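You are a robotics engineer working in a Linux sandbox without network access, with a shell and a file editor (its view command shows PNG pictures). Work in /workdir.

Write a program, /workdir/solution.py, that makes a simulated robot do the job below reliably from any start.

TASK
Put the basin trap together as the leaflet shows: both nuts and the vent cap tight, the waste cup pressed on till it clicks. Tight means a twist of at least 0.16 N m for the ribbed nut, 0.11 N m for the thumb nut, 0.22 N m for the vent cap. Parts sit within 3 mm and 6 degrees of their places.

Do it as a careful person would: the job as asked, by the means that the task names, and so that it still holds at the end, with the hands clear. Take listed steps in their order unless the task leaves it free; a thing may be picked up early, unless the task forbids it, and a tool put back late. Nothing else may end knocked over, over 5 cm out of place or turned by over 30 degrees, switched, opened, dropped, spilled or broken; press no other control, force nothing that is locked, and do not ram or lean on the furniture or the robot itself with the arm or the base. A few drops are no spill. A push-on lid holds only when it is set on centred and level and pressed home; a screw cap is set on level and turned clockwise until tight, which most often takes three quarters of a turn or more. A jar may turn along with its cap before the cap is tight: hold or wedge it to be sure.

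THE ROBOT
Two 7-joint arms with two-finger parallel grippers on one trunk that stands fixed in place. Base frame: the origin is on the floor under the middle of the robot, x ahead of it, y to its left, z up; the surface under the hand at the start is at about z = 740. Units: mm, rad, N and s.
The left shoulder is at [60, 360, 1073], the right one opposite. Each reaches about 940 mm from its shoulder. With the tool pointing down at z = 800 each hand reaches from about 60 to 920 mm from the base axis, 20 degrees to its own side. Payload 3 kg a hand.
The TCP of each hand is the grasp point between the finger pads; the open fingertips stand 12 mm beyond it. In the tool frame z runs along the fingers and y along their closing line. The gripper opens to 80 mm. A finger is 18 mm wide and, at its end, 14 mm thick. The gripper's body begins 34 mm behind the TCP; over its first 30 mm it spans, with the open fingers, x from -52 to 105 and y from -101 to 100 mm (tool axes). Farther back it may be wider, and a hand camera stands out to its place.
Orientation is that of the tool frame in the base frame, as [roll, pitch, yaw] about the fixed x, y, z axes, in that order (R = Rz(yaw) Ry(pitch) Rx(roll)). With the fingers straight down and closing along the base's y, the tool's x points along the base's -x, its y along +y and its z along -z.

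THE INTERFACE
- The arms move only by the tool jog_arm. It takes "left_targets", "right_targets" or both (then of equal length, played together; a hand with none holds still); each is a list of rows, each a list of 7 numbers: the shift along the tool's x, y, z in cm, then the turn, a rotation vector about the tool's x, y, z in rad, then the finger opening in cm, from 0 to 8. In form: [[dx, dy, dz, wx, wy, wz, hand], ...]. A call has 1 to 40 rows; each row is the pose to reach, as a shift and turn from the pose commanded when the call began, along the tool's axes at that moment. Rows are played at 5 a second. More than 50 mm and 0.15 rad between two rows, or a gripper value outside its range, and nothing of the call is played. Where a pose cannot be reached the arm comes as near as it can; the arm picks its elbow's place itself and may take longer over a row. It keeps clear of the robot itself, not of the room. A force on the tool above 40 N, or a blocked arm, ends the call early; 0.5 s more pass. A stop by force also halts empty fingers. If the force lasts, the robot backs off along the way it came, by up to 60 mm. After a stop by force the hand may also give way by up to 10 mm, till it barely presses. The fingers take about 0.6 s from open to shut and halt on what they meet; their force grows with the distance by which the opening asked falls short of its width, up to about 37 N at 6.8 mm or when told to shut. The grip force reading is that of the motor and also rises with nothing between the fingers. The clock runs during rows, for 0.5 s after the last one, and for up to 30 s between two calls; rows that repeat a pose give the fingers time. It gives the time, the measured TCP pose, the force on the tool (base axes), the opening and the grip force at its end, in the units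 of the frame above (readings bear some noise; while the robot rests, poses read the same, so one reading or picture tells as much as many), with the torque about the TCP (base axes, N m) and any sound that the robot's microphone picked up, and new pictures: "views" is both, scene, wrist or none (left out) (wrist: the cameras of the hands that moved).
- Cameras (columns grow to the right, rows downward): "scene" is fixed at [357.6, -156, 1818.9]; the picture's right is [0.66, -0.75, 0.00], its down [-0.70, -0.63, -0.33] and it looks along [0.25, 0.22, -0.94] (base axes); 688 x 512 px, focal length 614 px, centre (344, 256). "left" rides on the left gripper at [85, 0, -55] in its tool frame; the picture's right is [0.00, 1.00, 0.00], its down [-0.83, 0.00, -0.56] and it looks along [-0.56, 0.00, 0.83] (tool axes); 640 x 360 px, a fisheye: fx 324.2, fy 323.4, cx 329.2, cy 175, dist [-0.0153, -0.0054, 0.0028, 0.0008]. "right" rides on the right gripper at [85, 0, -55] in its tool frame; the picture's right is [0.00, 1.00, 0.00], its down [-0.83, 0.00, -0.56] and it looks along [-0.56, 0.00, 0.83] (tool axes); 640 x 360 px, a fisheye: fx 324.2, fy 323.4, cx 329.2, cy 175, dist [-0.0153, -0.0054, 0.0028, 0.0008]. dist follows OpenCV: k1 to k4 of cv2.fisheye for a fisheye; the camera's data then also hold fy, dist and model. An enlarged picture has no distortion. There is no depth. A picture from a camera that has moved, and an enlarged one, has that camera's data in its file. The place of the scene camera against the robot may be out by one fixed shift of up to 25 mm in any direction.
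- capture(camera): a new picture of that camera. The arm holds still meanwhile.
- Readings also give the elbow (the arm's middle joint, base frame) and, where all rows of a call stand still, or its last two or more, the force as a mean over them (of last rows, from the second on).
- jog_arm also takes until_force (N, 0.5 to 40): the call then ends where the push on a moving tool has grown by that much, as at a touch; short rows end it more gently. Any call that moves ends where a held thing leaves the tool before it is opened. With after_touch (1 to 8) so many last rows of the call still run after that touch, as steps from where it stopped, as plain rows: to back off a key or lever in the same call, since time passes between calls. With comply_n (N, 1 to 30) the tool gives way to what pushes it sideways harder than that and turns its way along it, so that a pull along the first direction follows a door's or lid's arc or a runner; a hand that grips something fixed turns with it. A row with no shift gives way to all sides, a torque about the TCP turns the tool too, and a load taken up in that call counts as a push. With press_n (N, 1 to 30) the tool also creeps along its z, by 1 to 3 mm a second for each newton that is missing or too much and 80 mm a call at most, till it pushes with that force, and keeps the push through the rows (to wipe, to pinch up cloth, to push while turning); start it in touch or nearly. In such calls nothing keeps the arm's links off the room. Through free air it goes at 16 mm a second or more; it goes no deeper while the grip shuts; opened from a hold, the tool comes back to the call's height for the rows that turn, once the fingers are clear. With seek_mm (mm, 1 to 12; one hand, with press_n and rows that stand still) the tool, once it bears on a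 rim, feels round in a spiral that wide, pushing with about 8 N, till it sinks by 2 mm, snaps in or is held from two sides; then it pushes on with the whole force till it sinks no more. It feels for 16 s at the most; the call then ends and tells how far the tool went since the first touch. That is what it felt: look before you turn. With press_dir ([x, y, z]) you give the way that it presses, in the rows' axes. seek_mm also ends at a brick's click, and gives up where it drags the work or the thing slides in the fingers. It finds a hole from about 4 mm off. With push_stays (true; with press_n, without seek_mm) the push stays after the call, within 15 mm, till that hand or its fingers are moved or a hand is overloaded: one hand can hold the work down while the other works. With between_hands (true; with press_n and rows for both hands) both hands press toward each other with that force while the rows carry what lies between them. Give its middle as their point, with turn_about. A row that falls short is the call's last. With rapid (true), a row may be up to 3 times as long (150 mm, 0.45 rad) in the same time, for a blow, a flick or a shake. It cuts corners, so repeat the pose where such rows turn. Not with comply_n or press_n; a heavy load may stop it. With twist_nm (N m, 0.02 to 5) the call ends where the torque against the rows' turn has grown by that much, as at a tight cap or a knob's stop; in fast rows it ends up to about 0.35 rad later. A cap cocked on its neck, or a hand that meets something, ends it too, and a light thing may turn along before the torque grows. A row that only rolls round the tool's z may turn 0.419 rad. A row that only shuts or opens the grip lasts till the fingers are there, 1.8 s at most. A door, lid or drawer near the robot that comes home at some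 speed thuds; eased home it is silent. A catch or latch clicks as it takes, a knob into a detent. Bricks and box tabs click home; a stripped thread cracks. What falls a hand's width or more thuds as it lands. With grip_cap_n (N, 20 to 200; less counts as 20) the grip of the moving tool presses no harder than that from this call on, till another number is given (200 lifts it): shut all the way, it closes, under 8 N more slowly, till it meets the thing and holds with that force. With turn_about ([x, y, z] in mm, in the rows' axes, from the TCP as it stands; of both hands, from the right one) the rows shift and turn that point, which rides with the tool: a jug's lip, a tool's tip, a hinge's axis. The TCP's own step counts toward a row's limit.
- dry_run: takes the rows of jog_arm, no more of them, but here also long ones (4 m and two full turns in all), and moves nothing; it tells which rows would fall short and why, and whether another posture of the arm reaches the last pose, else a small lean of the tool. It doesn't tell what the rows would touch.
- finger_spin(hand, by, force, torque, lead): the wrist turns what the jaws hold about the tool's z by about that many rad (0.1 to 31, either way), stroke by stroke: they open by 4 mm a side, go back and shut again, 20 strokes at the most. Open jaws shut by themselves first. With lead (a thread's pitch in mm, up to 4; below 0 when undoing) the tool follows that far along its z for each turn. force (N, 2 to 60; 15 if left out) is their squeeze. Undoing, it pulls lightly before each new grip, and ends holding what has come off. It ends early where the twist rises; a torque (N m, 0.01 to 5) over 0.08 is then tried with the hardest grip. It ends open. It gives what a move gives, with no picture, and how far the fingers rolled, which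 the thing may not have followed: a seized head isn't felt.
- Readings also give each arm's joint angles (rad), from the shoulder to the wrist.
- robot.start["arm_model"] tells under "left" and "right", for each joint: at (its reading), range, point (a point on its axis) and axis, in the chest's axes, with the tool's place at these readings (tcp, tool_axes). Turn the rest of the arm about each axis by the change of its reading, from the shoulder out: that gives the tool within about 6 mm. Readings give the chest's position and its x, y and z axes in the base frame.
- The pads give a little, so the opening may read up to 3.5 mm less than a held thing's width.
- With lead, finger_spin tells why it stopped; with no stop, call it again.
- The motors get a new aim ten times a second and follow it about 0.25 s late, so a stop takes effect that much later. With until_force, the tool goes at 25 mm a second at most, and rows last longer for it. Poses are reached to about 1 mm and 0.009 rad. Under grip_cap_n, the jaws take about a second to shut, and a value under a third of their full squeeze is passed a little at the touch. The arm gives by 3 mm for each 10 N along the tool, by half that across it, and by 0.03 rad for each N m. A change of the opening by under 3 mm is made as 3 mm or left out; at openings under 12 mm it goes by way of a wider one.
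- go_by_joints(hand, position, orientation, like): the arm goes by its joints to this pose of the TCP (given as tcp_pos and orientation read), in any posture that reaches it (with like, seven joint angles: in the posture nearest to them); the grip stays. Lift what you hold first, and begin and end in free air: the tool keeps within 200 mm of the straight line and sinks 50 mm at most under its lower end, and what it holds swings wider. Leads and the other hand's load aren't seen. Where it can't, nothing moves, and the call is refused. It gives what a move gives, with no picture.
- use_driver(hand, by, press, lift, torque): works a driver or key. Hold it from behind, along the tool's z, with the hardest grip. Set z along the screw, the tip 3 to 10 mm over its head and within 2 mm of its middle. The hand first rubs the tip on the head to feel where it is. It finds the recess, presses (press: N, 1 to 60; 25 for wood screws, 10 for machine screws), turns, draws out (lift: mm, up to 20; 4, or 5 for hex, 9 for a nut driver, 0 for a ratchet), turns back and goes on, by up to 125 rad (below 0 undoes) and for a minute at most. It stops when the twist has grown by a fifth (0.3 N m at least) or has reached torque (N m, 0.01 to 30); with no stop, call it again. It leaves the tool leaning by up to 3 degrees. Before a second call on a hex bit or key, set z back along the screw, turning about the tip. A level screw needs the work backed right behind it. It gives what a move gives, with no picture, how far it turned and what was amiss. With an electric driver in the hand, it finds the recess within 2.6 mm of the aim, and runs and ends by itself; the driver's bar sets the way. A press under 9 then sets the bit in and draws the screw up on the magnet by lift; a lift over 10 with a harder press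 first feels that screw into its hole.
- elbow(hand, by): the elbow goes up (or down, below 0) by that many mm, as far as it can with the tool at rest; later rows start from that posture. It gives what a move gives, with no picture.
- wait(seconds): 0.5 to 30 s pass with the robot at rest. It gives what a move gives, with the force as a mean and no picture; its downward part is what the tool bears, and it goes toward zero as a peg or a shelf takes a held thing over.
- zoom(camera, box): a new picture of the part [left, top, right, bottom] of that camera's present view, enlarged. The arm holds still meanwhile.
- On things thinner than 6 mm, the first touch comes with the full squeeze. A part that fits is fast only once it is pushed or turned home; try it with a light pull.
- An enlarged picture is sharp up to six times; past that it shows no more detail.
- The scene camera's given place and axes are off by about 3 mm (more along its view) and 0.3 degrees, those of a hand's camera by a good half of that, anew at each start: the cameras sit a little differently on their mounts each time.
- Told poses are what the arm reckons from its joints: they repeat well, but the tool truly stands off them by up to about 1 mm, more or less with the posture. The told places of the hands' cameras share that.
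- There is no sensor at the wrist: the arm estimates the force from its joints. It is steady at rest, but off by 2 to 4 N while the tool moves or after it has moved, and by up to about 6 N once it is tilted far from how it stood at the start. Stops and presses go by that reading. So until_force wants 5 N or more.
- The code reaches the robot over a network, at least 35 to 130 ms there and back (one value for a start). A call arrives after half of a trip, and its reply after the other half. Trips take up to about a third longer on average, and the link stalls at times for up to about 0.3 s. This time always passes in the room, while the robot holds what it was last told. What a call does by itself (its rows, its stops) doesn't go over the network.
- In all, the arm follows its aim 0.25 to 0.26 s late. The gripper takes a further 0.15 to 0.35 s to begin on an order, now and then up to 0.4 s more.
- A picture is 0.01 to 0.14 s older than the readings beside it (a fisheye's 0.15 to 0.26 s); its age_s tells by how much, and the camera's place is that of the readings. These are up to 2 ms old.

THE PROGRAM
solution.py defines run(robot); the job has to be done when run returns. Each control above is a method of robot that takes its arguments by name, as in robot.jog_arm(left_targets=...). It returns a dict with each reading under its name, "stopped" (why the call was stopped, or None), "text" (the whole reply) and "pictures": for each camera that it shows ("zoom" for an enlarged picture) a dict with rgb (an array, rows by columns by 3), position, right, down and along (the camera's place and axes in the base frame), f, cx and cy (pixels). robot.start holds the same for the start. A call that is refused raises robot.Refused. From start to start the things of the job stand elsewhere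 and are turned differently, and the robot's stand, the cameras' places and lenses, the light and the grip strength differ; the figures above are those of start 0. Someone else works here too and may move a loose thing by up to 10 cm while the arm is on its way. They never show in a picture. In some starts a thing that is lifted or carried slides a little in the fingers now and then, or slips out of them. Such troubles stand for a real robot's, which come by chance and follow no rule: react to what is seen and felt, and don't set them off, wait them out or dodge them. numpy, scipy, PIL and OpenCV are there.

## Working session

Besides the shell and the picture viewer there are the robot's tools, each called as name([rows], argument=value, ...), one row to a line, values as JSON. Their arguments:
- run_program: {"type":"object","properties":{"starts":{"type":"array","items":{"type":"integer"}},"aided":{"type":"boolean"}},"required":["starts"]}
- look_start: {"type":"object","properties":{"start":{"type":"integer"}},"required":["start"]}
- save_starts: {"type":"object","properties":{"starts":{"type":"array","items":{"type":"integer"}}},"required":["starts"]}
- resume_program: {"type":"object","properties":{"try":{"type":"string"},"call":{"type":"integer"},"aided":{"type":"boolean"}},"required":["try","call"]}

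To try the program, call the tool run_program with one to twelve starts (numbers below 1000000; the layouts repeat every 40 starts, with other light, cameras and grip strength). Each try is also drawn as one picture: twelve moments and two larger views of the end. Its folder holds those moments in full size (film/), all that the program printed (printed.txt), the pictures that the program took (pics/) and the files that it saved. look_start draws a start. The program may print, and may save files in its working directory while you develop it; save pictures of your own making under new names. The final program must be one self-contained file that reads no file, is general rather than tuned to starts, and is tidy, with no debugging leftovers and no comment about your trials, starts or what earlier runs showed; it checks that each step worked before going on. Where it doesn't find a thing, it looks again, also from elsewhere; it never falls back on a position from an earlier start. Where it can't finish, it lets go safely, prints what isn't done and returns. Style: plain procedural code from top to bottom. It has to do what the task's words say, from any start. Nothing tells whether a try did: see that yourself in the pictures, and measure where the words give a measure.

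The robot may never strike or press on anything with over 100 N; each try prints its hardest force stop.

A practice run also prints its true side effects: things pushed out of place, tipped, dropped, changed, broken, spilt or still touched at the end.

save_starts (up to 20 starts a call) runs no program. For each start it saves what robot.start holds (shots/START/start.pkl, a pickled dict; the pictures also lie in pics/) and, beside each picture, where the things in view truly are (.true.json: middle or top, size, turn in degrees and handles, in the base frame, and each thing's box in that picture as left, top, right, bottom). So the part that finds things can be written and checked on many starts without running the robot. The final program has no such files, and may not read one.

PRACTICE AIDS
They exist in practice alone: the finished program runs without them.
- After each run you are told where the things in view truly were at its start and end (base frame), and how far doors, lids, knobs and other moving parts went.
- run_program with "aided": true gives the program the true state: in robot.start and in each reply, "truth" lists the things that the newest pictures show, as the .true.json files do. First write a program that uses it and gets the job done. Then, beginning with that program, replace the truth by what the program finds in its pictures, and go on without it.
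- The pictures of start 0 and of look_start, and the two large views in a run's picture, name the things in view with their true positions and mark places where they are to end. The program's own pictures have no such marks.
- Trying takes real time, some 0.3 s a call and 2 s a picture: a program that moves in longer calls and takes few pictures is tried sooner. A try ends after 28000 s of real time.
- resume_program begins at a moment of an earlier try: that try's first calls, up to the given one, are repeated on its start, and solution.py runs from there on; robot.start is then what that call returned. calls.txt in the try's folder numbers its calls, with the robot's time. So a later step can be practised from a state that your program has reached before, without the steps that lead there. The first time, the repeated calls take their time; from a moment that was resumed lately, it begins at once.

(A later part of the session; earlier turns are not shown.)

```bash
cd /workdir; cat src/70_take*
```

```text
# ---------------------------------------------------------------- taking and putting down

LEANS = np.linspace(-1.1, 0.8, 20)


def wall_span(name):
    """From where to where, as radii, a pair of flat pads holds a ring's wall."""
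    return np.sqrt(BORE[name] ** 2 - 64), RADIUS[name]


def grip_width(name, axis):
    return GRIP[name][1] if name in RINGS or upright(axis) else 2 * RADIUS[name] - 0.8


def open_for(name, axis=UP):
    """How far the jaws stand open to go round a part or a ring's wall."""
    if name in RINGS:
        return np.ptp(wall_span(name)) + (9 if upright(axis) else 14)
    return min(grip_width(name, axis) + (15 if upright(axis) else 22), 80)


def on_neck(name, foot):
    rim = PARTS[STEPS[name].neck][0]
    return np.linalg.norm((foot - rim)[:2]) < 25 and foot[2] > rim[2] - 45


def neck_and_parts(name):
    """The neck of a part and all parts that go on it."""
    return [STEPS[name].neck] + [other for other in STEPS if STEPS[other].neck == STEPS[name].neck]


def grip_place(name, foot, axis, axes, aside=0.0, lift=0.0):
    """Where the tool holds a part when it has these axes. A tilted ring is taken at its high side."""
    pointing, closing = axes[:, 2], axes[:, 1]
    lowest = FINGERTIP * -pointing[2] + 9 * np.hypot(*pointing[:2])
    if name in RINGS:
        side = closing if upright(axis) or closing[:2] @ axis[:2] < 0 else -closing
        return foot + unit(side - axis * (side @ axis)) * np.mean(wall_span(name)) - pointing * (GRIP[name][0] + FINGERTIP)
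    if upright(axis):
        return foot + axis * GRIP[name][0] + UP * (lowest + lift) + (aside * axes[:, 0] - 4 * pointing) * [1, 1, 0]
    at, z = foot + axis * WAIST[name] - 3 * pointing, hull_points(name, foot, axis)[:, 2]
    return np.r_[at[:2], max(at[2], z.min() + 1.5 + lift + lowest, z.max() - 30)]


def grips(hand, name, foot, axis, parts, leans, shift=(0, 0)):
    """The choices of gripping a part that lies among these other parts, so many mm aside and higher than is best."""
    yaws = easy_yaw(hand, foot) + np.linspace(-2.5, 2.5, 51 if len(leans) == 1 else 31)
    if np.hypot(*axis[:2]) > 0.15:
        yaws = np.arctan2(axis[1], axis[0]) + np.array([0, np.pi]) + np.pi / 2 * (name in RINGS)
    frames = np.array([tool_axes(yaw, lean) for lean in leans for yaw in yaws])
    if name in RINGS and not upright(axis):
        frames = np.vstack([swing(UP, unit(axis * share + UP * (1 - share))) @ frames for share in (0, 0.25, 0.5, 0.75)])
    ats = np.array([grip_place(name, foot, axis, axes, *shift) for axes in frames])
    field, floor = heights(parts, [name]), min(ground(foot), hull_points(name, foot, axis)[:, 2].min() + 3)
    if on_neck(name, foot):
        field, floor = heights(parts, neck_and_parts(name)), TABLE
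        field[field < PARTS[STEPS[name].neck][0][2] + 1] = TABLE
    merits = ease(hand, ats, frames, tool_points(open_for(name, axis) + 4), field, floor)
    merits -= 15 * (1 + frames[..., 2] @ axis) if name in RINGS else 4 * np.abs(frames[:, 2, 0]) + min(np.abs(shift).sum() / 2, 3)
    behind = ((hull_points(name, foot, axis) - ats[:, None]) @ frames)[..., 2].min(1) < 2.5 - PALM
    return [Pose(hand, *choice) for choice in zip(ats[~behind], frames[~behind], merits[~behind])]


def any_grips(name):
    """All grips that the hands can get on a part where it lies, also leaning and off its middle; the easiest come last."""
    foot, axis = PARTS[name]
    if name in RINGS or on_neck(name, foot):
        ways = [([0], (0, 0))]
    elif upright(axis):
        ways = [(LEANS, (0, 0)), *[(LEANS[6:17], (aside, 4)) for aside in (-4, 0, 4)]]
    else:
        ways = [(LEANS, (0, 0)), *[([0], (0, 12))] * (RADIUS[name] > 15)]
    choices = [grip for hand in ARMS for way in ways for grip in grips(hand, name, foot, axis, PARTS, *way)]
    return sorted((grip for grip in choices if grip.ease >= 0), key=lambda grip: grip.ease)


def over_neck(hand, name, parts, side=1):
    """The choices of holding a part where it is set on. A ring is held at this side of it, tipped at first and then level."""
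    rim, field = PARTS[STEPS[name].neck][0], heights(parts, neck_and_parts(name))
    at = rim + UP * (STEPS[name].set_on + GRIP[name][0] + FINGERTIP)
    if name not in RINGS:
        return poses_over(hand, at, tool_points(open_for(name)), field, rim[2], -3)
    aside = side * np.mean(wall_span(name))
    tipped = (tool_points(40) + [0, aside, 0]) @ turn([-side * HOOK[name], 0, 0]).T
    return [min(pair, key=lambda pose: pose.ease) for pair in zip(
        poses_over(hand, at + UP * 8, tipped, field, rim[2], -3),
        poses_over(hand, at + UP * 8, tool_points(40), field, rim[2], -3, aside))]


def straight_grip(name, foot, axis, parts):
    """The easiest grip from straight above by a hand that also gets to the part's neck, if the part can be set on so."""
    options = []
    for hand in ARMS:
        there = easiest(over_neck(hand, name, parts))
        if there and (upright(axis) or name in RINGS):
            options += [grip._replace(ease=min(grip.ease, there.ease) + 0.3 * max(grip.ease, there.ease))
                        for grip in grips(hand, name, foot, axis, parts, [0]) if grip.ease >= 0]
    return easiest(options)


def hold_of(name, at, axes):
    """How a part that stands as noted would sit in the tool. The pads turn a ring's wall square to them."""
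    foot, axis = PARTS[name]
    holds = {'name': name, 'foot': (foot - at) @ axes, 'axis': axis @ axes, 'width': grip_width(name, axis)}
    if name in RINGS and not upright(axis):
        holds.update(foot=np.array([0, np.copysign(np.mean(wall_span(name)), holds['foot'][1]), FINGERTIP + GRIP[name][0]]), axis=-UP)
    return holds


def aim_at(robot, name, grip):
    """Looks at a part from over a grip, and gives the grip as it suits the part's true place."""
    foot, axis = PARTS[name]
    fit = measure(robot, grip.hand, name, foot, axis, sideways=9, depth=1.5, tilt=0 if level(axis) else 0.2, above=-99)
    if fit.share < 0.7:
        raise forget(name)
    yaw = turn(UP * (np.arctan2(*fit.axis[1::-1]) - np.arctan2(*axis[1::-1])) * (np.hypot(*axis[:2]) > 0.15))
    middle, eye = middle_of(name, foot, axis), hand_camera(grip.hand)['position']
    sight = middle_of(name, fit.foot, fit.axis) - eye
    seen = eye + sight * (middle[2] - eye[2]) / sight[2]
    PARTS[name] = seen + yaw @ (foot - middle), yaw @ axis
    return grip._replace(at=seen + yaw @ (grip.at - middle), axes=yaw @ grip.axes)


def take(robot, name, grip):
    """Grips a part and lifts it."""
    hand, arm, axis = grip.hand, ARMS[grip.hand], PARTS[name][1]
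    over = max(hull_points(name, *PARTS[name])[:, 2].max() + FINGERTIP + 18 - grip.at[2], 25)
    travel(robot, hand, grip.at + UP * over, grip.axes, open_for(name, axis))
    _, at, axes, _ = aim_at(robot, name, grip)
    move(robot, hand, at + UP * (over - 12), axes, rest=1)
    if name in RINGS:
        stopped = move(robot, hand, at - UP * 5, axes, step=4, until_force=5)
        touched = arm['at'][2] + GRIP[name][0] - at[2] if stopped else 0
        at = at + UP * touched
        clear = touched < 3.5 and not move(robot, hand, at, axes, rest=2)
    else:
        move(robot, hand, at, axes, step=5, rest=2, until_force=8)
        clear = arm['at'][2] < at[2] + 2.5
    if clear:
        move(robot, hand, at, axes, 0, rest=4, grip_cap_n=20 if name in RINGS else 200)
    if not clear or abs(arm['width'] - grip_width(name, axis)) > 2.6:
        move(robot, hand, opening=open_for(name, axis), rest=3)
        move(robot, hand, at + UP * over, axes, step=8)
        raise forget(name)
    arm['holds'] = dict(hold_of(name, arm['at'], arm['axes']), width=arm['width'])
    del PARTS[name]
    if move(robot, hand, at + UP * 25, axes, step=8, until_force=15 if on_neck(name, at) else None):
        LAST_SEEN[name] = at
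        let_go(robot, hand, over)
        raise Trouble(f'the {TITLE[name]} is stuck')


def check_load(robot, hand):
    """Measures how a part sits in the fingers."""
    arm, holds = ARMS[hand], ARMS[hand]['holds']
    for reach, tilt in ((3, 0.12), (10, 0.5)):
        fit = measure(robot, hand, holds['name'], *load_pose(hand), sideways=reach, depth=reach, tilt=tilt)
        if fit.share > 0.65:
            holds.update(foot=(fit.foot - arm['at']) @ arm['axes'], axis=fit.axis @ arm['axes'])
            return
    raise Trouble(f"the {TITLE[holds['name']]} is not to be made out in the fingers")


def let_go(robot, hand, rise):
    """Opens the jaws a little and draws the hand up by so many mm."""
    arm = ARMS[hand]
    holds, arm['holds'] = arm['holds'], None
    at, axes, opening = arm['at'], arm['axes'], arm['width'] + 13
    if holds and holds['name'] in RINGS:
        at = at - axes[:, 1] * np.sign(holds['foot'][1]) * (2.5 if holds['name'] == 'gasket' else 0)
        opening = {'washer': 18, 'ring': 17, 'gasket': 16}[holds['name']]
    move(robot, hand, at, axes, opening, rest=5)
    move(robot, hand, at + UP * rise, axes, step=8)


def free_spots(name, near):
    """Places on the bare table with room for a part and the fingers round it; the nearest and handiest come first."""
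    free = (cv2.morphologyEx(BARE.astype(np.uint8), cv2.MORPH_CLOSE, np.ones((25, 25), np.uint8)) > 0) & (heights(PARTS, [name]) <= TABLE)
    room_round = cv2.distanceTransform(np.pad(free, 1).astype(np.uint8), cv2.DIST_L2, 3)[1:-1:10, 1:-1:10] * CELL
    wide = room_round > RADIUS[name] + 40
    spots, rim = GRID[::10, ::10][wide], PARTS[STEPS[name].neck][0]
    cost = (np.linalg.norm(spots - near[:2], axis=1) + 2 * np.linalg.norm(spots - rim[:2] + [150, 0], axis=1)
            - 3 * np.minimum(room_round[wide], 110))
    return [np.r_[spot, TABLE] for spot in spots[np.argsort(cost)]]


def landing(holds, lean):
    """For a held part that is put down at this lean: the height of the tool over the table, and how badly it turns out.

    That is infinite where the hand would meet the table."""
    name, axes = holds['name'], tool_axes(0, lean)
    part = (hull_points(name, holds['foot'], holds['axis']) @ axes[2]).min()
    fingers = FINGERTIP * np.cos(lean) + 9 * abs(np.sin(lean))
    height, tilt = max(-part, fingers + 1), tilt_of(axes @ holds['axis'])
    rest = RESTS[name][round(np.degrees(tilt))]
    near = RESTS[name][np.clip(round(np.degrees(tilt)) + np.array([-8, 8]), 0, 180)]
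    cost = 30 * near.max() + 12 * abs(tilt - rest) + (height + part) / 3 + abs(lean)
    return height, cost if height + (HAND @ axes[2]).min() > 5 else np.inf


def stand(hand, holds, spot, lean):
    """The easiest pose at this lean in which a hand puts a part on a spot."""
    frames = np.array([tool_axes(easy_yaw(hand, spot) + yaw, lean) for yaw in np.linspace(-2.3, 2.3, 13)])
    ats = spot + UP * landing(holds, lean)[0] - frames @ middle_of(holds['name'], holds['foot'], holds['axis']) * [1, 1, 0]
    merits = ease(hand, ats + UP, frames, tool_points(holds['width'] + 15, holds), heights(PARTS, [holds['name']]), TABLE)
    return easiest(Pose(hand, *choice) for choice in zip(ats, frames, merits))


def put_down(robot, down):
    """Puts the part that a hand holds on the table."""
    arm, name = ARMS[down.hand], ARMS[down.hand]['holds']['name']
    travel(robot, down.hand, down.at + UP * 20, down.axes)
    move(robot, down.hand, down.at - UP * 5, down.axes, step=4, until_force=6)
    foot, axis = load_pose(down.hand)
    let_go(robot, down.hand, max(hull_points(name, foot, axis)[:, 2].max() + 30 - arm['at'][2], 25))
    PARTS[name] = np.r_[foot[:2], TABLE], UP
    if tilt_of(axis) > 0.3:
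        LAST_SEEN[name] = middle_of(name, foot, axis)


def push_leaflet(robot, place):
    """Makes room at a place just before the leaflet: slides the nearer end of it back a little, but only once."""
    middle, yaw = FIXTURES['leaflet']
    x, y, _ = (place - middle) @ turn(UP * yaw)
    if 'leaflet' in PUSHED or x < -230 or abs(y) > 280:
        return False
    ways = [(placed('leaflet', [-118, np.copysign(end, y), 40]), tool_axes(yaw + skew, lean))
            for end in (190, 170) for skew in (-0.5, 0, 0.5) for lean in (0.2, 0.35, 0.5)]
    (ats, frames), push, poses = (np.array(column) for column in zip(*ways)), turn(UP * yaw) @ [78, 0, 0], []
    for hand in ARMS:
        before = ease(hand, ats, frames, tool_points(0), heights(PARTS), TABLE)
        after = ease(hand, ats + push, frames, tool_points(0), heights(PARTS, ['leaflet']), TABLE)
        poses += [Pose(hand, *choice) for choice in zip(ats, frames, np.minimum(before, after))]
    pose = easiest(poses)
    if not pose:
        return False
    travel(robot, pose.hand, pose.at, pose.axes, 0)
    PUSHED.append('leaflet')
    move(robot, pose.hand, pose.at + push, pose.axes, step=4, until_force=12)
    move(robot, pose.hand, pose.at, pose.axes, step=10)
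    views = look_at(robot, placed('leaflet', [(-96, -170, 0), (-96, 170, 0)])[:, :2].tolist())
    FIXTURES['leaflet'] = find_fixture(views, 'leaflet', np.linalg.norm(GRID - middle[:2], axis=-1) < 60)[:2]
    return True


def bring(robot, name, later):
    """Puts a part more upright if it has fallen, and on a spot where it can be taken from straight above,
    also once the parts stand as in later. Tells whether a way to do so was found."""
    foot, axis = PARTS[name]
    choices = any_grips(name) or push_leaflet(robot, foot) and any_grips(name) or []
    best = {(grip.hand, *np.round(axis @ grip.axes, 2)): (grip, hold_of(name, grip.at, grip.axes)) for grip in choices}
    ways = [(landing(holds, lean)[1] - grip.ease / 2, grip, holds, lean) for grip, holds in best.values() for lean in LEANS]
    ways = sorted((way for way in ways if way[0] < np.inf), key=lambda way: way[0])
    handy = (spot for spot in free_spots(name, foot)[:60] if straight_grip(name, spot, UP, later))
    spots = [spot for _, spot in zip(range(8), handy)] if ways else []
    for cost, grip, holds, lean in ways[:40]:
        for spot in spots:
            if stand(grip.hand, holds, spot, lean):
                take(robot, name, grip)
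                put_down(robot, stand(grip.hand, ARMS[grip.hand]['holds'], spot, lean) or stand(grip.hand, holds, spot, lean))
                return True
    return False


def fetch(robot, name):
    """Takes a part so that it can be set on; one that has fallen or stands badly is first put right. Gives the hand."""
    for _ in range(5):
        if name in LAST_SEEN:
            search(robot, name)
        grip = straight_grip(name, *PARTS[name], PARTS)
        if grip:
            take(robot, name, grip)
            return grip.hand
        if not bring(robot, name, PARTS):
            LAST_SEEN[name] = middle_of(name, *PARTS[name])
            break
    raise Trouble(f'no hand gets at the {TITLE[name]}')


def clear_away(robot):
    """Puts whatever a hand still holds on the table."""
    for hand, arm in ARMS.items():
        if arm['holds']:
            lean = min(LEANS, key=lambda lean: landing(arm['holds'], lean)[1])
            downs = (stand(hand, arm['holds'], spot, lean) for spot in free_spots(arm['holds']['name'], arm['at'])[:60])
            down = next(filter(None, downs), None)
            if not down:
                raise Trouble(f"there is no room to put the {TITLE[arm['holds']['name']]} down")
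            put_down(robot, down)
```

```bash
cd /workdir; cat src/80_mount*; cat dev/log.py dev/mk.sh dev/rs.sh dev/x_drop.py dev/dig.py dev/ed.py
```

```text
# ---------------------------------------------------------------- putting together

def home_of(name):
    return PARTS[STEPS[name].neck][0] + UP * STEPS[name].home


def at_turn_of(name):
    """How the parts will stand when this one's turn has come."""
    return {**PARTS, **{other: (home_of(other), UP) for other in steps_before(name)}}


def sits(name):
    """Tells whether a part is on its neck at least as far as the hand brings it."""
    (foot, axis), step = PARTS[name], STEPS[name]
    off, tilt = foot - PARTS[step.neck][0], tilt_of(axis)
    return np.hypot(*off[:2]) < 4.5 and tilt < 0.3 and off[2] + RADIUS[name] * np.sin(tilt) < step.set_on + 3


def set_on(robot, hand, name):
    """Lowers the part that a hand holds onto its neck, as far as it goes without force, and lets go of it."""
    arm, step, hook = ARMS[hand], STEPS[name], HOOK.get(name, 0)
    rim, guide = PARTS[step.neck][0], PARTS[step.guide][0]
    aim = np.r_[guide[:2], rim[2] + step.clear]
    axes = max(over_neck(hand, name, PARTS, -np.sign(arm['holds']['foot'][1])), key=lambda pose: pose.ease).axes
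    far = unit(axes @ arm['holds']['foot'] * [1, 1, 0]) * (hook > 0)
    wanted = unit(UP + far * hook)
    axes = swing(axes @ arm['holds']['axis'], wanted) @ axes
    travel(robot, hand, aim + UP * 40 - axes @ arm['holds']['foot'], axes)
    for nudge in ((0, 0, 0), (0, 0, 0), (1.2, 0, 0), (-1.2, 0, 0), (0, 1.2, 0), (0, -1.2, 0)):
        check_load(robot, hand)
        if angle_between(load_pose(hand)[1], wanted) > 0.04:
            axes = swing(load_pose(hand)[1], wanted) @ arm['axes']
            if tilt_of(-axes[:, 2]) > 0.35:
                raise Trouble(f'the {TITLE[name]} has tipped in the fingers')
            move(robot, hand, aim + UP * 40 - axes @ arm['holds']['foot'], axes, rest=3)
        fit = measure(robot, hand, step.guide, guide, depth=0.3, above=HEIGHT[step.guide] - 25)
        if fit.share > 0.65:
            aim[:2] = fit.foot[:2]
        at = aim + axes @ (nudge - arm['holds']['foot'])
        move(robot, hand, at + UP * (3 + 20 * hook) + 1.2 * far, axes, step=10, rest=2)
        if hook:
            move(robot, hand, at + UP * 0.3 + 1.2 * far, axes, step=2, rest=1)
            move(robot, hand, at + UP * 0.3 - 0.4 * far, axes, rest=1)
        move(robot, hand, at + UP * (step.set_on - step.clear - 2) - 0.4 * far, axes, step=4, until_force=6)
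        if load_pose(hand)[0][2] < rim[2] + step.set_on + 1.8:
            break
        move(robot, hand, at + UP * 40, axes, step=10, rest=3)
    else:
        raise Trouble(f'the {TITLE[name]} does not go on')
    if hook:
        back, tip = swing(wanted, unit(UP + far * hook / 4)), arm['at'] + axes[:, 2] * FINGERTIP + 3 * far
        move(robot, hand, tip + back @ (arm['at'] - tip) - UP * 0.5, back @ axes, rest=1)
    if name in ('nut', 'cap'):
        spin(robot, hand, name, 3, lead=THREADS[name][1])
    let_go(robot, hand, 35)
    PARTS[name] = np.r_[aim[:2], rim[2] + step.set_on], UP


def press_down(robot, hand, name, yaw, opening, face, force):
    """Presses with both fingertips on a part's face, which lies so far over its foot."""
    step = STEPS[name]
    at = np.r_[PARTS[step.guide][0][:2], home_of(name)[2] + face + FINGERTIP]
    over, axes = at + UP * (step.clear - step.home + HEIGHT[name] - face + 8), tool_axes(easy_yaw(hand, at) + yaw)
    travel(robot, hand, over, axes)
    move(robot, hand, over, axes, opening, rest=4)
    move(robot, hand, at - UP * (1 + 0.6 * force), axes, step=3, until_force=force)
    move(robot, hand, over, axes, step=10)


def in_place(robot, hand, name):
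    """Tells whether a part sits where it belongs, and if so notes it as mounted."""
    home = home_of(name)
    pose = viewpoints(name, home)[hand]
    travel(robot, hand, pose.at, pose.axes, 80)
    picture = close_up(robot, hand, hull_points(name, home, UP, HEIGHT[name] - 35), 8)
    fit = fit_part(picture, name, home, UP, 5, 5, 0.15, HEIGHT[name] - 35, stack_under(name, home))
    top = home + UP * HEIGHT[name]
    sight = unit(fit.foot + fit.axis * HEIGHT[name] - picture['position'])
    seen = picture['position'] + sight * (top[2] - picture['position'][2]) / sight[2]
    good = (fit.share > 0.62 and colour_share(picture, ARMS[hand]['table tint'], name, fit) > 0.3
            and np.linalg.norm(seen - top) < 2.6 and abs(fit.foot[2] - home[2]) < 4 and tilt_of(fit.axis) < 0.07)
    if good:
        PARTS[name] = seen - UP * HEIGHT[name], UP
        MOUNTED.append(name)
    return good


def spin(robot, hand, name, by, **lead):
    """Turns a part clockwise by so many rad, or till the twist is well over what counts as tight. Tells whether it is."""
    reply = note(robot.finger_spin(hand=hand, by=by, force=25, torque=THREADS[name][0], **lead))
    ARMS[hand].update(holds=None, opening=ARMS[hand]['width'])
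    return 'twist' in (reply['stopped'] or '')


def screw_tight(robot, hand, name):
    """Screws down a part that sits on its thread. The pipe keeps the palm from following the ribbed nut down."""
    arm, foot = ARMS[hand], PARTS[name][0]
    axes = tool_axes(easy_yaw(hand, foot))
    at = grip_place(name, foot, UP, axes) - UP * 8 * (name == 'nut')
    over = np.r_[at[:2], PARTS[STEPS[name].neck][0][2] + max(STEPS[name].clear + 8, STEPS[name].set_on + HEIGHT[name]) + 22]
    travel(robot, hand, over, axes, open_for(name))
    move(robot, hand, at, axes, step=4, rest=2, until_force=5)
    move(robot, hand, opening=0, rest=4, grip_cap_n=200)
    lead = {} if name == 'nut' else {'lead': THREADS[name][1]}
    tight = abs(arm['width'] - GRIP[name][1]) < 3 and any(spin(robot, hand, name, 20, **lead) for _ in range(4))
    move(robot, hand, opening=max(arm['width'], open_for(name)), rest=3)
    move(robot, hand, over, step=10)
    if not tight:
        raise forget(name)


def side_holds(hand, other):
    """Ways for a hand to come at the waste cup from the side while the other one works over it: path, axes and joints."""
    cup = PARTS['cup'][0] + UP * 17.5
    frames = np.repeat([tool_axes(yaw, lean) for lean in (1.5, 1.3) for yaw in np.radians(np.arange(-120, 25, 6))], 40, 0)
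    low, high = ARMS[hand]['model']['range'].T
    joints = np.random.default_rng(0).uniform(low + 0.3, high - 0.3, (len(frames), 7))
    over = cup[None] + UP * 55, tool_axes(easy_yaw(other, cup))[None]
    working = arm_points(other, elbow_up(other, *over)[0], np.zeros((0, 3)))[0, ::20] + UP * 30
    field, merit, path = heights(PARTS, neck_and_parts('cup')), 0.7 + frames[:, 2, 2], []
    for back, up in ((2, 0), (70, 0), (70, 90), (70, 180), (70, 250)):
        ats = cup - back * frames[..., 2] + UP * up
        joints, leeway = solve_joints(hand, ats, frames, joints)
        kept = room(arm_points(hand, joints, tool_points(60)), field, TABLE)
        merit = np.minimum(merit, np.minimum(leeway, 0.1 + kept / 20 - (kept < 3)))
        if not path:
            links = chain(hand, joints)[0]
            links = links[:, 3:4] + np.linspace(0, 1, 5)[:, None] * (links[:, 4:5] - links[:, 3:4])
            merit = np.minimum(merit, np.linalg.norm(links[:, :, None] - working, axis=3).min((1, 2)) / 150 - 0.8)
            merit = np.minimum(merit, links[:, 0, 1] * np.sign(ARMS[hand]['shoulder'][1]) / 300 - 0.4)
        good = merit > 0.1
        frames, joints, merit, path = frames[good], joints[good], merit[good], [each[good] for each in path + [ats]]
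        if not good.any():
            return []
    near = np.linalg.norm(joints - ARMS[hand]['joints'], axis=1)
    return [([ats[k] for ats in path], frames[k], joints[k]) for k in np.argsort(0.03 * near - merit)[:6]]


def hold_cup(robot, hand, ways):
    """Takes the waste cup from the side, so that it can't turn."""
    arm = ARMS[hand]
    for path, axes, joints in ways:
        if go_by_joints(robot, hand, path[-1], axes, joints):
            break
    else:
        raise Trouble(f'the {hand} hand finds no way to the waste cup')
    arm['steadies'] = path, axes
    stopped = move(robot, hand, path[1], axes, 62, step=20, rest=2)
    stopped = stopped or move(robot, hand, path[0], axes, step=5, rest=2, until_force=8)
    if np.linalg.norm(arm['at'] - path[0]) > 3:
        raise Trouble(f'the {hand} hand does not get at the waste cup ({stopped or "out of reach"})')
    move(robot, hand, path[0], axes, 0, rest=5, grip_cap_n=200)
    if abs(arm['width'] - 40) > 3:
        raise Trouble(f'the {hand} hand has no hold on the waste cup')


def leave_cup(robot, hand):
    arm = ARMS[hand]
    path, axes = arm.pop('steadies')
    move(robot, hand, opening=62, rest=5)
    move(robot, hand, np.r_[path[1][:2], max(arm['at'][2], path[1][2])], axes, step=10)
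    move(robot, hand, path[-1], axes, step=20)
    at, axes = resting_pose(hand)
    joints = elbow_up(hand, at[None], axes[None])[0][0]
    if not any(go_by_joints(robot, hand, at + shift, axes, joints) for shift in ([0, 0, 60], [100, 0, 60], [200, 0, 100])):
        raise Trouble(f'the {hand} hand finds no way back')


def screw_thumb_nut(robot):
    """The cup and its pipe turn freely, so one hand holds the cup while the other turns the nut. Gives the latter."""
    for hand, holder in (('right', 'left'), ('left', 'right')):
        ways = easiest(over_neck(hand, 'thumb', PARTS)) and side_holds(holder, hand)
        if ways:
            break
    else:
        raise Trouble('the waste cup can not be held')
    for each in ARMS:
        park(robot, each)
    try:
        hold_cup(robot, holder, ways)
        screw_tight(robot, hand, 'thumb')
    finally:
        park(robot, hand)
        if 'steadies' in ARMS[holder]:
            leave_cup(robot, holder)
    return hand


def nearest_hand(name):
    """Of the hands that get over a part's place, the one that is nearer to it."""
    return min(viewpoints(name, home_of(name)), key=lambda hand: np.linalg.norm(ARMS[hand]['at'] - home_of(name)))


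def finish(robot, name):
    """Screws or presses home a part that sits on its neck, if it needs that. Tells whether it is then in its place."""
    hand = nearest_hand(name)
    if name == 'thumb':
        hand = screw_thumb_nut(robot)
    elif name in THREADS:
        screw_tight(robot, hand, name)
    elif name == 'cup':
        for force in (30, 36, 40):
            if not CLICKS:
                press_down(robot, hand, name, 0, 43.5, 39.2, force)
    return (name != 'cup' or CLICKS) and in_place(robot, hand, name)


def mount(robot, name):
    """Does one step of the leaflet, or what is left of it."""
    if name in LAST_SEEN:
        search(robot, name)
    if sits(name):
        for yaw in (0, 1.57) if name in RINGS else ():
            press_down(robot, nearest_hand(name), name, yaw, 2 * BORE[name] + 2, HEIGHT[name], 6)
        if finish(robot, name):
            return
        LAST_SEEN[name] = PARTS[name][0]
    hand = fetch(robot, name)
    CLICKS.clear()
    set_on(robot, hand, name)
    if not finish(robot, name):
        raise forget(name)


def make_handy(robot, name):
    """Moves a part that could not be taken from straight above when its turn comes."""
    if name in LAST_SEEN:
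        search(robot, name)
    if not straight_grip(name, *PARTS[name], at_turn_of(name)):
        bring(robot, name, at_turn_of(name))


def persist(robot, tries, job, *args):
    """Does a job with empty hands, trying again after a trouble. Tells whether it got done."""
    for _ in range(tries):
        try:
            clear_away(robot)
            job(robot, *args)
            return True
        except (Trouble, robot.Refused) as trouble:
            print(f'Trouble: {trouble}.')
    return False


def run(robot):
    read_start(robot)
    if (persist(robot, 3, survey) and all(persist(robot, 3, calibrate, hand) for hand in ARMS)
            and persist(robot, 3, measure_necks)):
        for name in STEPS:
            if name not in LAST_SEEN:
                persist(robot, 3, make_handy, name)
        for name in STEPS:
            if not persist(robot, 8, mount, name):
                break
    for hand in ARMS:
        persist(robot, 2, park, hand)
    left = [TITLE[name] for name in STEPS if name not in MOUNTED]
    print('Not mounted: ' + ', '.join(left) if left else 'The trap is put together.')


# ---- development only
import pickle as _pk, time as _tm, sys as _sys, traceback as _tb
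np.set_printoptions(suppress=True,linewidth=250,precision=2)
_N={'inlet pipe':'pipe','blue washer':'washer','red ring':'ring','valve seat':'seat','valve float':'float','black gasket':'gasket','strainer':'strainer','drain cover':'cover','ribbed nut':'nut','vent cap':'cap','waste cup':'cup','thumb nut':'thumb'}
_calls=open('calls.pkl','wb'); _said=set(); _T={}; _c=[0,0,0.0]; _f=open('log.txt','w')
def _log(*a): print('[%d t%.0f]'%(_c[0],_c[2]),*a,file=_f); _f.flush()
def _who():
    fr=_sys._getframe(2); n=[]
    while fr and len(n)<2:
        x=fr.f_code.co_name
        if x not in('follow','move','pass_over','close_up','measure','call','<lambda>','fit_part','wrapped','<listcomp>','<genexpr>'): n.append(x)
        fr=fr.f_back
    return '<'.join(n)
class _Spy:
    def __init__(s,r): s.r=r; s.start=r.start; s.Refused=r.Refused
    def __getattr__(s,name):
        fn=getattr(s.r,name)
        def call(**k):
            try: r=fn(**k)
            except s.r.Refused as e: _log(name,'REFUSED',e); raise
            _c[0]+=1; _c[2]=r.get('time_s',_c[2])
            for t in r.get('truth',[]) or []:
                if t['name'] in _N: _T[_N[t['name']]]=(_c[0],t)
            if name in('zoom','capture'): return r
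            _pk.dump((_c[0],name,_who(),k,{a:b for a,b in r.items() if a not in('pictures','truth','text')}),_calls); _calls.flush()
            h=k.get('hand') or ('left' if 'left_targets' in k else 'right')
            extra=[l[:160] for l in r['text'].split('\n') if not l.startswith(('left_','right_','chest','time_s','stops so far','left joints','right joints','truth'))]
            extra=['TOUCH' if 'changed by as much' in e else e for e in extra if not e.startswith('stops so far') and not('leant' in e and e in _said)]; _said.update(extra)
            opts={a:b for a,b in k.items() if a in('until_force','by','lead','torque','press_n')}
            if extra or opts or name!='jog_arm' or 'travel' not in _who():
                _log(_who(),name if name!='jog_arm' else '',h[0],np.array(r[h+'_tcp_pos']),'w',r[h+'_width'],'F',np.array(r[h+'_ft_force']),opts or '',extra or '')
            return r
        return call
def overlay(pic,name,foot,axis,above=-12,stack=(),text=''):
    im=pic['rgb'].copy(); Fm=swing(UP,axis)
    if 'hidden' in pic: im[pic['hidden']>0]=im[pic['hidden']>0]//2+np.uint8([60,0,0])
    P,T,W=visible_edges(name,(pic['position']-foot)@Fm,above,stack)
    for (u,v),w in zip(project(pic,foot+P@Fm.T),W):
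        if abs(u)<5000 and abs(v)<5000: cv2.circle(im,(int(round(u)),int(round(v))),2,(255,0,255) if w==1 else (0,255,255),-1)
    cv2.putText(im,text,(5,30),0,1,(255,255,0),2)
    return im
_fit=fit_part
def fit_part(picture,name,foot,axis=UP,sideways=6.0,depth=4.0,tilt=0.0,above=-12,stack=()):
    out=_fit(picture,name,foot,axis,sideways,depth,tilt,above,stack); f,a,q,sup=out; _c[1]+=1; who=_who().split('<')[0]
    k=dict(depth=depth,tilt=tilt,above=above,stack=stack)
    cv2.imwrite('fit_%03d_%s.jpg'%(_c[1],name),overlay(picture,name,f,a,above,stack,'%d %s %s %.2f'%(_c[1],name,who,q))[...,::-1],[1,80])
    p={x:y for x,y in picture.items() if x!='edges'}; p['rgb']=cv2.imencode('.jpg',p['rgb'],[1,97,cv2.IMWRITE_JPEG_SAMPLING_FACTOR,cv2.IMWRITE_JPEG_SAMPLING_FACTOR_444])[1]; p['hidden']=cv2.imencode('.png',p['hidden'])[1]
    h=min(ARMS,key=lambda h:np.linalg.norm(ARMS[h]['at']-picture['position'])); R=ARMS[h]['axes']
    tr=_T.get(name); tr=tr[1] if tr and tr[0]==_c[0] else None
    _pk.dump(dict(pic=p,name=name,foot=foot,axis=axis,sideways=sideways,k=k,out=tuple(out),who=who,tint=ARMS[h].get('table tint'),true=tr),open('fit_%03d_%s.pkl'%(_c[1],name),'wb'))
    col=''
    if name in STEPS and 'table tint' in ARMS[h] and 'inlet' in PARTS: col='col %.2f'%colour_share(picture,ARMS[h]['table tint'],name,out)
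    _log('  FIT',_c[1],who,name,f,'d(tool)',np.round((f-foot)@R,1),'tilt',np.round(np.degrees(a@R)[:2],1),'up %.0f'%np.degrees(tilt_of(a)),'share %.2f sup %.0f'%(q,sup),col,' true %s tilt %s'%(tr['centre'],tr['tilt']) if tr else '')
    return out
_as_view=as_view; _v=[0]
def as_view(picture,at,axes,width):
    _v[0]+=1; p=dict(picture,rgb=cv2.imencode('.png',picture['rgb'])[1]); _pk.dump((p,at,axes,width),open('view_%03d.pkl'%_v[0],'wb'))
    cv2.imwrite('view_%03d.jpg'%_v[0],picture['rgb'][...,::-1]); return _as_view(picture,at,axes,width)
def _state(): return _pk.dumps(dict(ARMS=ARMS,FIXTURES=FIXTURES,PARTS=PARTS,LAST_SEEN=LAST_SEEN,MOUNTED=MOUNTED,BARE=np.packbits(BARE)))
def _wrap(name,after=None):
    fn=globals()[name]
    def wrapped(*a,**k):
        tag=' '.join(x for x in a if isinstance(x,str))
        if name not in('clear_away','find_parts','make_handy'): _log('==',name,tag)
        if name in('mount','screw_thumb_nut','bring'): open('state_%d.pkl'%_c[0],'wb').write(_state())
        try: r=fn(*a,**k)
        except Trouble as t: _log('!! TROUBLE in',name,t); raise
        if after: _log('  ->',after(r,*a))
        return r
    globals()[name]=wrapped
_wrap('mount'); _wrap('make_handy'); _wrap('bring',lambda r,*a:r); _wrap('search',lambda r,robot,n:PARTS[n]); _wrap('in_place',lambda r,*a:bool(r)); _wrap('clear_away'); _wrap('screw_thumb_nut')
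_wrap('calibrate',lambda r,robot,h:ARMS[h]['lens_shift'])
_wrap('survey',lambda r,*a:{n:(p[0][:2].round().tolist(),round(float(p[1]),2)) for n,p in FIXTURES.items()})
_wrap('find_parts',lambda r,*a:' '.join('%s%s%.2f%s'%(n,v[0].round().astype(int).tolist(),v[2],'' if v[1][2]>.99 else ' axis %s'%v[1]) for n,v in r.items()))
_run=run
def run(robot):
    t=_tm.time()
    try: _run(_Spy(robot))
    except Exception: _log(_tb.format_exc()); raise
    _log('END mounted',len(MOUNTED),'real %.0f s cpu %.0f s'%(_tm.time()-t,_tm.process_time()))
#!/bin/bash
# dev build: src + logging (+ extra file given as argument); 'final' = src only
cd /workdir
if [ "$1" = final ]; then cat src/*.py > solution.py; else cat src/*.py $1 dev/log.py > solution.py; fi
python3 -m py_compile solution.py && python3 dev/lint.py
#!/bin/bash
# dev/rs.sh TRY CALL [TRY CALL ...] < extra : dev build with those states inlined; extra defines run() and calls restore(robot)
cd /workdir
python3 - "$@" > /tmp/extra.py <<'PY'
import sys,base64,zlib
a=sys.argv[1:]
b=[(int(c),base64.b64encode(zlib.compress(open('/workdir/runs/%s/state_%s.pkl'%(t,c),'rb').read())).decode()) for t,c in zip(a[::2],a[1::2])]
print('''
def restore(robot):
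    import pickle,base64,zlib
    all_=[(c,pickle.loads(zlib.decompress(base64.b64decode(b)))) for c,b in %r]
    c,s=min(all_,key=lambda cs:sum(np.linalg.norm(cs[1]['ARMS'][h]['at']-robot.start[h+'_tcp_pos']) for h in ARMS if h+'_tcp_pos' in robot.start))
    for h in ARMS: ARMS[h].update(s['ARMS'][h])
    FIXTURES.update(s['FIXTURES']); PARTS.update(s['PARTS']); LAST_SEEN.update(s['LAST_SEEN']); MOUNTED.extend(s['MOUNTED'])
    BARE[:]=np.unpackbits(s['BARE'])[:BARE.size].reshape(BARE.shape)>0
    [ARMS[h].setdefault('aim',ARMS[h]['at']) for h in ARMS]; note(robot.start); _c[0]=c
'''%b)
PY
cat >> /tmp/extra.py
dev/mk.sh /tmp/extra.py
def run(robot):
    restore(robot)
    rng=np.random.default_rng(int(abs(FIXTURES['trap'][0][1])))
    out=[]
    def dump(): _pk.dump(out,open('drops.pkl','wb'))
    def look(name):
        x,y=LAST_SEEN[name][:2]; v0=_v[0]; c0=_c[0]
        views=look_at(robot,[(x-70,y-70),(x-70,y+70),(x+110,y)] )
        if name not in _T or _T[name][0]<=c0: _log('LOST',name); return None
        t=_T[name][1]; c=np.array(t['centre'],float); _log('LANDED',name,t,'from',LAST_SEEN[name])
        rec=dict(name=name,truth=t,views=list(range(v0+1,_v[0]+1)),zooms=[],fix=dict(FIXTURES),parts=dict(PARTS),all={n:v[1] for n,v in _T.items()})
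        pose=easiest([p for h in ARMS for p in poses_over(h,np.r_[c[:2],TABLE+95],tool_points(80),heights(PARTS),TABLE)])
        if pose:
            hand,at,axes=pose
            opts=[p for p in poses_over(hand,at,tool_points(80),heights(PARTS),TABLE) if np.linalg.norm(p[2]-axes)>1.6]
            for p in (pose,easiest(opts)):
                if not p: continue
                travel(robot,*p,80)
                pic=close_up(robot,hand,c+box_corners((-1,1),(-1,1),(-1,1))*(max(t['size'])*.42),14)
                cv2.imwrite('zoom_%d_%d.jpg'%(len(out),len(rec['zooms'])),pic['rgb'][...,::-1])
                pic['rgb']=cv2.imencode('.png',pic['rgb'])[1]; pic['hidden']=cv2.imencode('.png',pic['hidden'])[1]; pic['hand']=hand
                rec['zooms'].append(pic)
        out.append(rec); dump()
        return t
    for name in ['pipe','cup','cap','nut','cover','seat','float','thumb','strainer','washer']:
        for h in (90,170,220):
            try:
                if name not in PARTS: break
                g=easiest([o for hand in ARMS for o in grips(hand,name,PARTS[name][0],PARTS,[0])])
                if not g: break
                take(robot,name,*g); hand=g[0]; arm=ARMS[hand]
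                near=arm['at']*[1,1,0]; spots=[s for s in free_spots(name,near) if np.linalg.norm((s-FIXTURES['trap'][0])[:2])>170 and 380<s[0]<680 and abs(s[1])<480 and np.linalg.norm((s-arm['shoulder'])[:2])<680]
                spot=min(spots,key=lambda s:np.linalg.norm((s-near)[:2]))
                a=rng.uniform(0,6.28); d=np.array([np.cos(a),np.sin(a),0.3])
                axes=tool_axes(easy_yaw(hand,spot),rng.uniform(-.15,.15))
                travel(robot,hand,spot+UP*(h+GRIP[name][0])-d*60,axes)
                rows=[[*map(float,(d*k*15)@arm['axes']/10),0,0,0,0.0 if k<2 else min(8,(arm['width']+20)/10)] for k in range(1,8)]
                arm['holds']=None; note(robot.jog_arm(**{hand+'_targets':rows})); arm['opening']=80.0
                note(robot.wait(seconds=2)); LAST_SEEN[name]=spot
                t=look(name)
                if not t: break
                c=np.array(t['centre'],float)
                if t['tilt']>5 or name in RINGS:
                    PARTS[name]=np.r_[c[:2],TABLE],UP
                    break
                PARTS[name]=np.r_[c[:2],ground(c)],UP
            except Trouble as e: _log('TROUBLE',e); break
    for hand in ARMS: park(robot,hand)
    open('state_%d.pkl'%_c[0],'wb').write(_state())
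"""digest of a try's log: python3 dev/dig.py runs/NNN_startM ..."""
import sys,re,glob,os
for d in sys.argv[1:]:
    d=glob.glob('/workdir/runs/%s*'%d) if not os.path.isdir(d) else [d]
    for d in sorted(d):
        print('#####',d); cur=''; checks=0
        for l in open(d+'/log.txt'):
            l=l.rstrip(); show=False
            if '== mount' in l: checks=0
            if 'FIT' in l:
                sh=float(re.search(r'share ([\d.]+)',l)[1]); col=re.search(r'col ([\d.]+)',l)
                dt=[float(x) for x in re.search(r'd\(tool\) \[(.*?)\]',l)[1].split()]
                if 'check_load' in l: checks+=1
                show=sh<0.78 or (col and float(col[1])<0.55) or checks>1 and 'check_load' in l or 'examine' in l or ('calibrate' not in l and 'necks' not in l and max(map(abs,dt))>2.5)
            elif any(k in l for k in('TROUBLE','REFUSED','bring','search','END','Traceback','Error','leant','heard','False','push_leaf','out of reach','fell short')) : show='take<bring' not in l and 'put_down<' not in l or 'leant' in l or 'heard' in l
            elif 'finger_spin' in l: show="'by': 3," not in l or 'stopped' in l
            elif 'stopped' in l: show=True
            elif 'press_down' in l and 'until' in l: show=True
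            else:
                m=re.search(r' F \[(.*?)\]',l)
                show=bool(m) and max(abs(float(x)) for x in m[1].split())>8
            if show: print(l[:230].replace('the twist at the wrist rose to the torque asked for','TWIST'))
        print(open(d+'/printed.txt').read()[-700:] if os.path.exists(d+'/printed.txt') else '')
def sub(path, old, new):
    import glob
    path=glob.glob('/workdir/src/%s*'%path)[0] if len(path)==2 else path
    s=open(path).read()
    assert s.count(old)==1, (path, s.count(old), old)
    open(path,'w').write(s.replace(old,new))
def redef(path, name, new):
    """replace the top-level function name by the text new"""
    import glob, re
    path=glob.glob('/workdir/src/%s*'%path)[0]
    s=open(path).read()
    m=re.search(r'^def %s\(.*?(?=^\S|\Z)'%name, s[s.index('def %s('%name):].replace('def %s('%name,'def %s('%name,1), re.S|re.M)
    a=s.index('def %s('%name); rest=s[a+4:]; e=re.search(r'^\S',rest[rest.index('\n'):],re.M)
    b=a+4+rest.index('\n')+e.start() if e else len(s)
    open(path,'w').write(s[:a]+(new.strip('\n')+'\n\n\n' if new.strip() else '')+s[b:])
```

```bash
cd /workdir; dev/mk.sh; ls runs/031_start11 | head; ls runs/030_start40 | grep state; ls runs/030_start58 | grep state
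```

```text
unused: []
longest line 138
calls.pkl
calls.txt
film
film.png
log.txt
pics
printed.txt
solution.py
state_112.pkl
state_137.pkl
state_158.pkl
state_177.pkl
state_196.pkl
state_204.pkl
state_239.pkl
state_261.pkl
state_288.pkl
state_297.pkl
state_329.pkl
state_361.pkl
state_387.pkl
state_388.pkl
state_389.pkl
state_390.pkl
state_49.pkl
state_62.pkl
state_74.pkl
state_92.pkl
state_102.pkl
state_110.pkl
state_140.pkl
state_166.pkl
state_187.pkl
state_190.pkl
state_192.pkl
state_194.pkl
state_196.pkl
state_198.pkl
state_200.pkl
state_202.pkl
state_43.pkl
state_55.pkl
state_66.pkl
state_77.pkl
state_79.pkl
state_80.pkl
state_82.pkl
state_84.pkl
state_85.pkl
```

run_program(starts=[40,58], aided=true)

```text
start 40: the program ran to its end; ended at 1040 s after 340 calls; force stops 0; side effects: none; picture: runs/032_start40/film.png
truly, at the start (base frame, mm): inlet pipe middle [583.0, 31.0, 782.0], turned -175.0 degrees; blue washer middle [606.0, 263.0, 761.0], turned -116.0 degrees; red ring middle [710.0, 480.0, 759.0], turned -116.0 degrees; valve seat middle [567.0, -47.0, 752.0], turned -84.0 degrees; valve float middle [631.0, 144.0, 756.0], turned -103.0 degrees; black gasket middle [640.0, 334.0, 760.0], turned -116.0 degrees; strainer middle [677.0, 411.0, 762.0], turned -116.0 degrees; drain cover middle [554.0, -300.0, 751.0], turned 44.0 degrees; ribbed nut middle [510.0, 86.0, 753.0], turned -22.0 degrees; vent cap middle [493.0, -217.0, 761.0], turned -15.0 degrees; waste cup middle [807.0, 482.0, 774.0], turned 58.0 degrees; thumb nut middle [780.0, 20.0, 746.0], turned 127.0 degrees
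truly, at the end (base frame, mm): inlet pipe middle [689.0, 115.0, 877.0], turned 158.0 degrees; blue washer middle [690.0, 115.0, 869.0], turned -121.0 degrees; red ring middle [691.0, 26.0, 870.0], turned -157.0 degrees; valve float middle [690.0, 26.0, 891.0], turned -74.0 degrees; black gasket middle [690.0, 116.0, 943.0], turned -119.0 degrees; strainer middle [690.0, 115.0, 952.0], turned -142.0 degrees; drain cover middle [689.0, 115.0, 969.0], turned 73.0 degrees; ribbed nut middle [690.0, 115.0, 864.0], turned -5.0 degrees; vent cap middle [690.0, 25.0, 894.0], turned 8.0 degrees; waste cup middle [689.0, 115.0, 934.0], turned 30.0 degrees; thumb nut middle [689.0, 115.0, 963.0], turned -133.0 degrees
The trap is put together.

start 58: the program ran to its end; ended at 1883 s after 593 calls; force stops 0; side effects: none; picture: runs/032_start58/film.png
truly, at the start (base frame, mm): inlet pipe middle [671.0, 218.0, 782.0], turned 87.0 degrees; blue washer middle [799.0, 239.0, 761.0], turned -97.0 degrees; red ring middle [830.0, 477.0, 759.0], turned -97.0 degrees; valve seat middle [781.0, -330.0, 752.0], turned -177.0 degrees; valve float middle [815.0, -139.0, 756.0], turned 96.0 degrees; black gasket middle [809.0, 316.0, 760.0], turned -97.0 degrees; strainer middle [820.0, 400.0, 762.0], turned -97.0 degrees; drain cover middle [676.0, -15.0, 751.0], turned -148.0 degrees; ribbed nut middle [554.0, -3.0, 753.0], turned 164.0 degrees; vent cap middle [697.0, -207.0, 761.0], turned -58.0 degrees; waste cup middle [937.0, 240.0, 774.0], turned 176.0 degrees; thumb nut middle [621.0, 221.0, 746.0], turned 55.0 degrees
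truly, at the end (base frame, mm): inlet pipe middle [791.0, 116.0, 877.0], turned 56.0 degrees; red ring middle [790.0, 25.0, 870.0], turned -126.0 degrees; black gasket middle [791.0, 116.0, 943.0], turned -150.0 degrees; strainer middle [791.0, 116.0, 951.0], turned -118.0 degrees; drain cover middle [664.0, -549.0, 727.0], turned 3.0 degrees; ribbed nut middle [790.0, 115.0, 864.0], turned -175.0 degrees; vent cap middle [790.0, 25.0, 893.0], turned -36.0 degrees; waste cup middle [791.0, 116.0, 934.0], turned 52.0 degrees; thumb nut middle [791.0, 116.0, 963.0], turned 28.0 degrees
Trouble: the red ring is not where it should be.
Trouble: the thumb nut is not where it should be.
Trouble: the left hand did not get through: out of reach.
Trouble: the drain cover slipped out of the fingers.
Trouble: the drain cover is not to be seen.
Trouble: the drain cover is not to be seen.
Trouble: the drain cover is not to be seen.
Trouble: the drain cover is not to be seen.
Trouble: the drain cover is not to be seen.
Trouble: the drain cover is not to be seen.
Trouble: the drain cover is not to be seen.
Not mounted: drain cover
```

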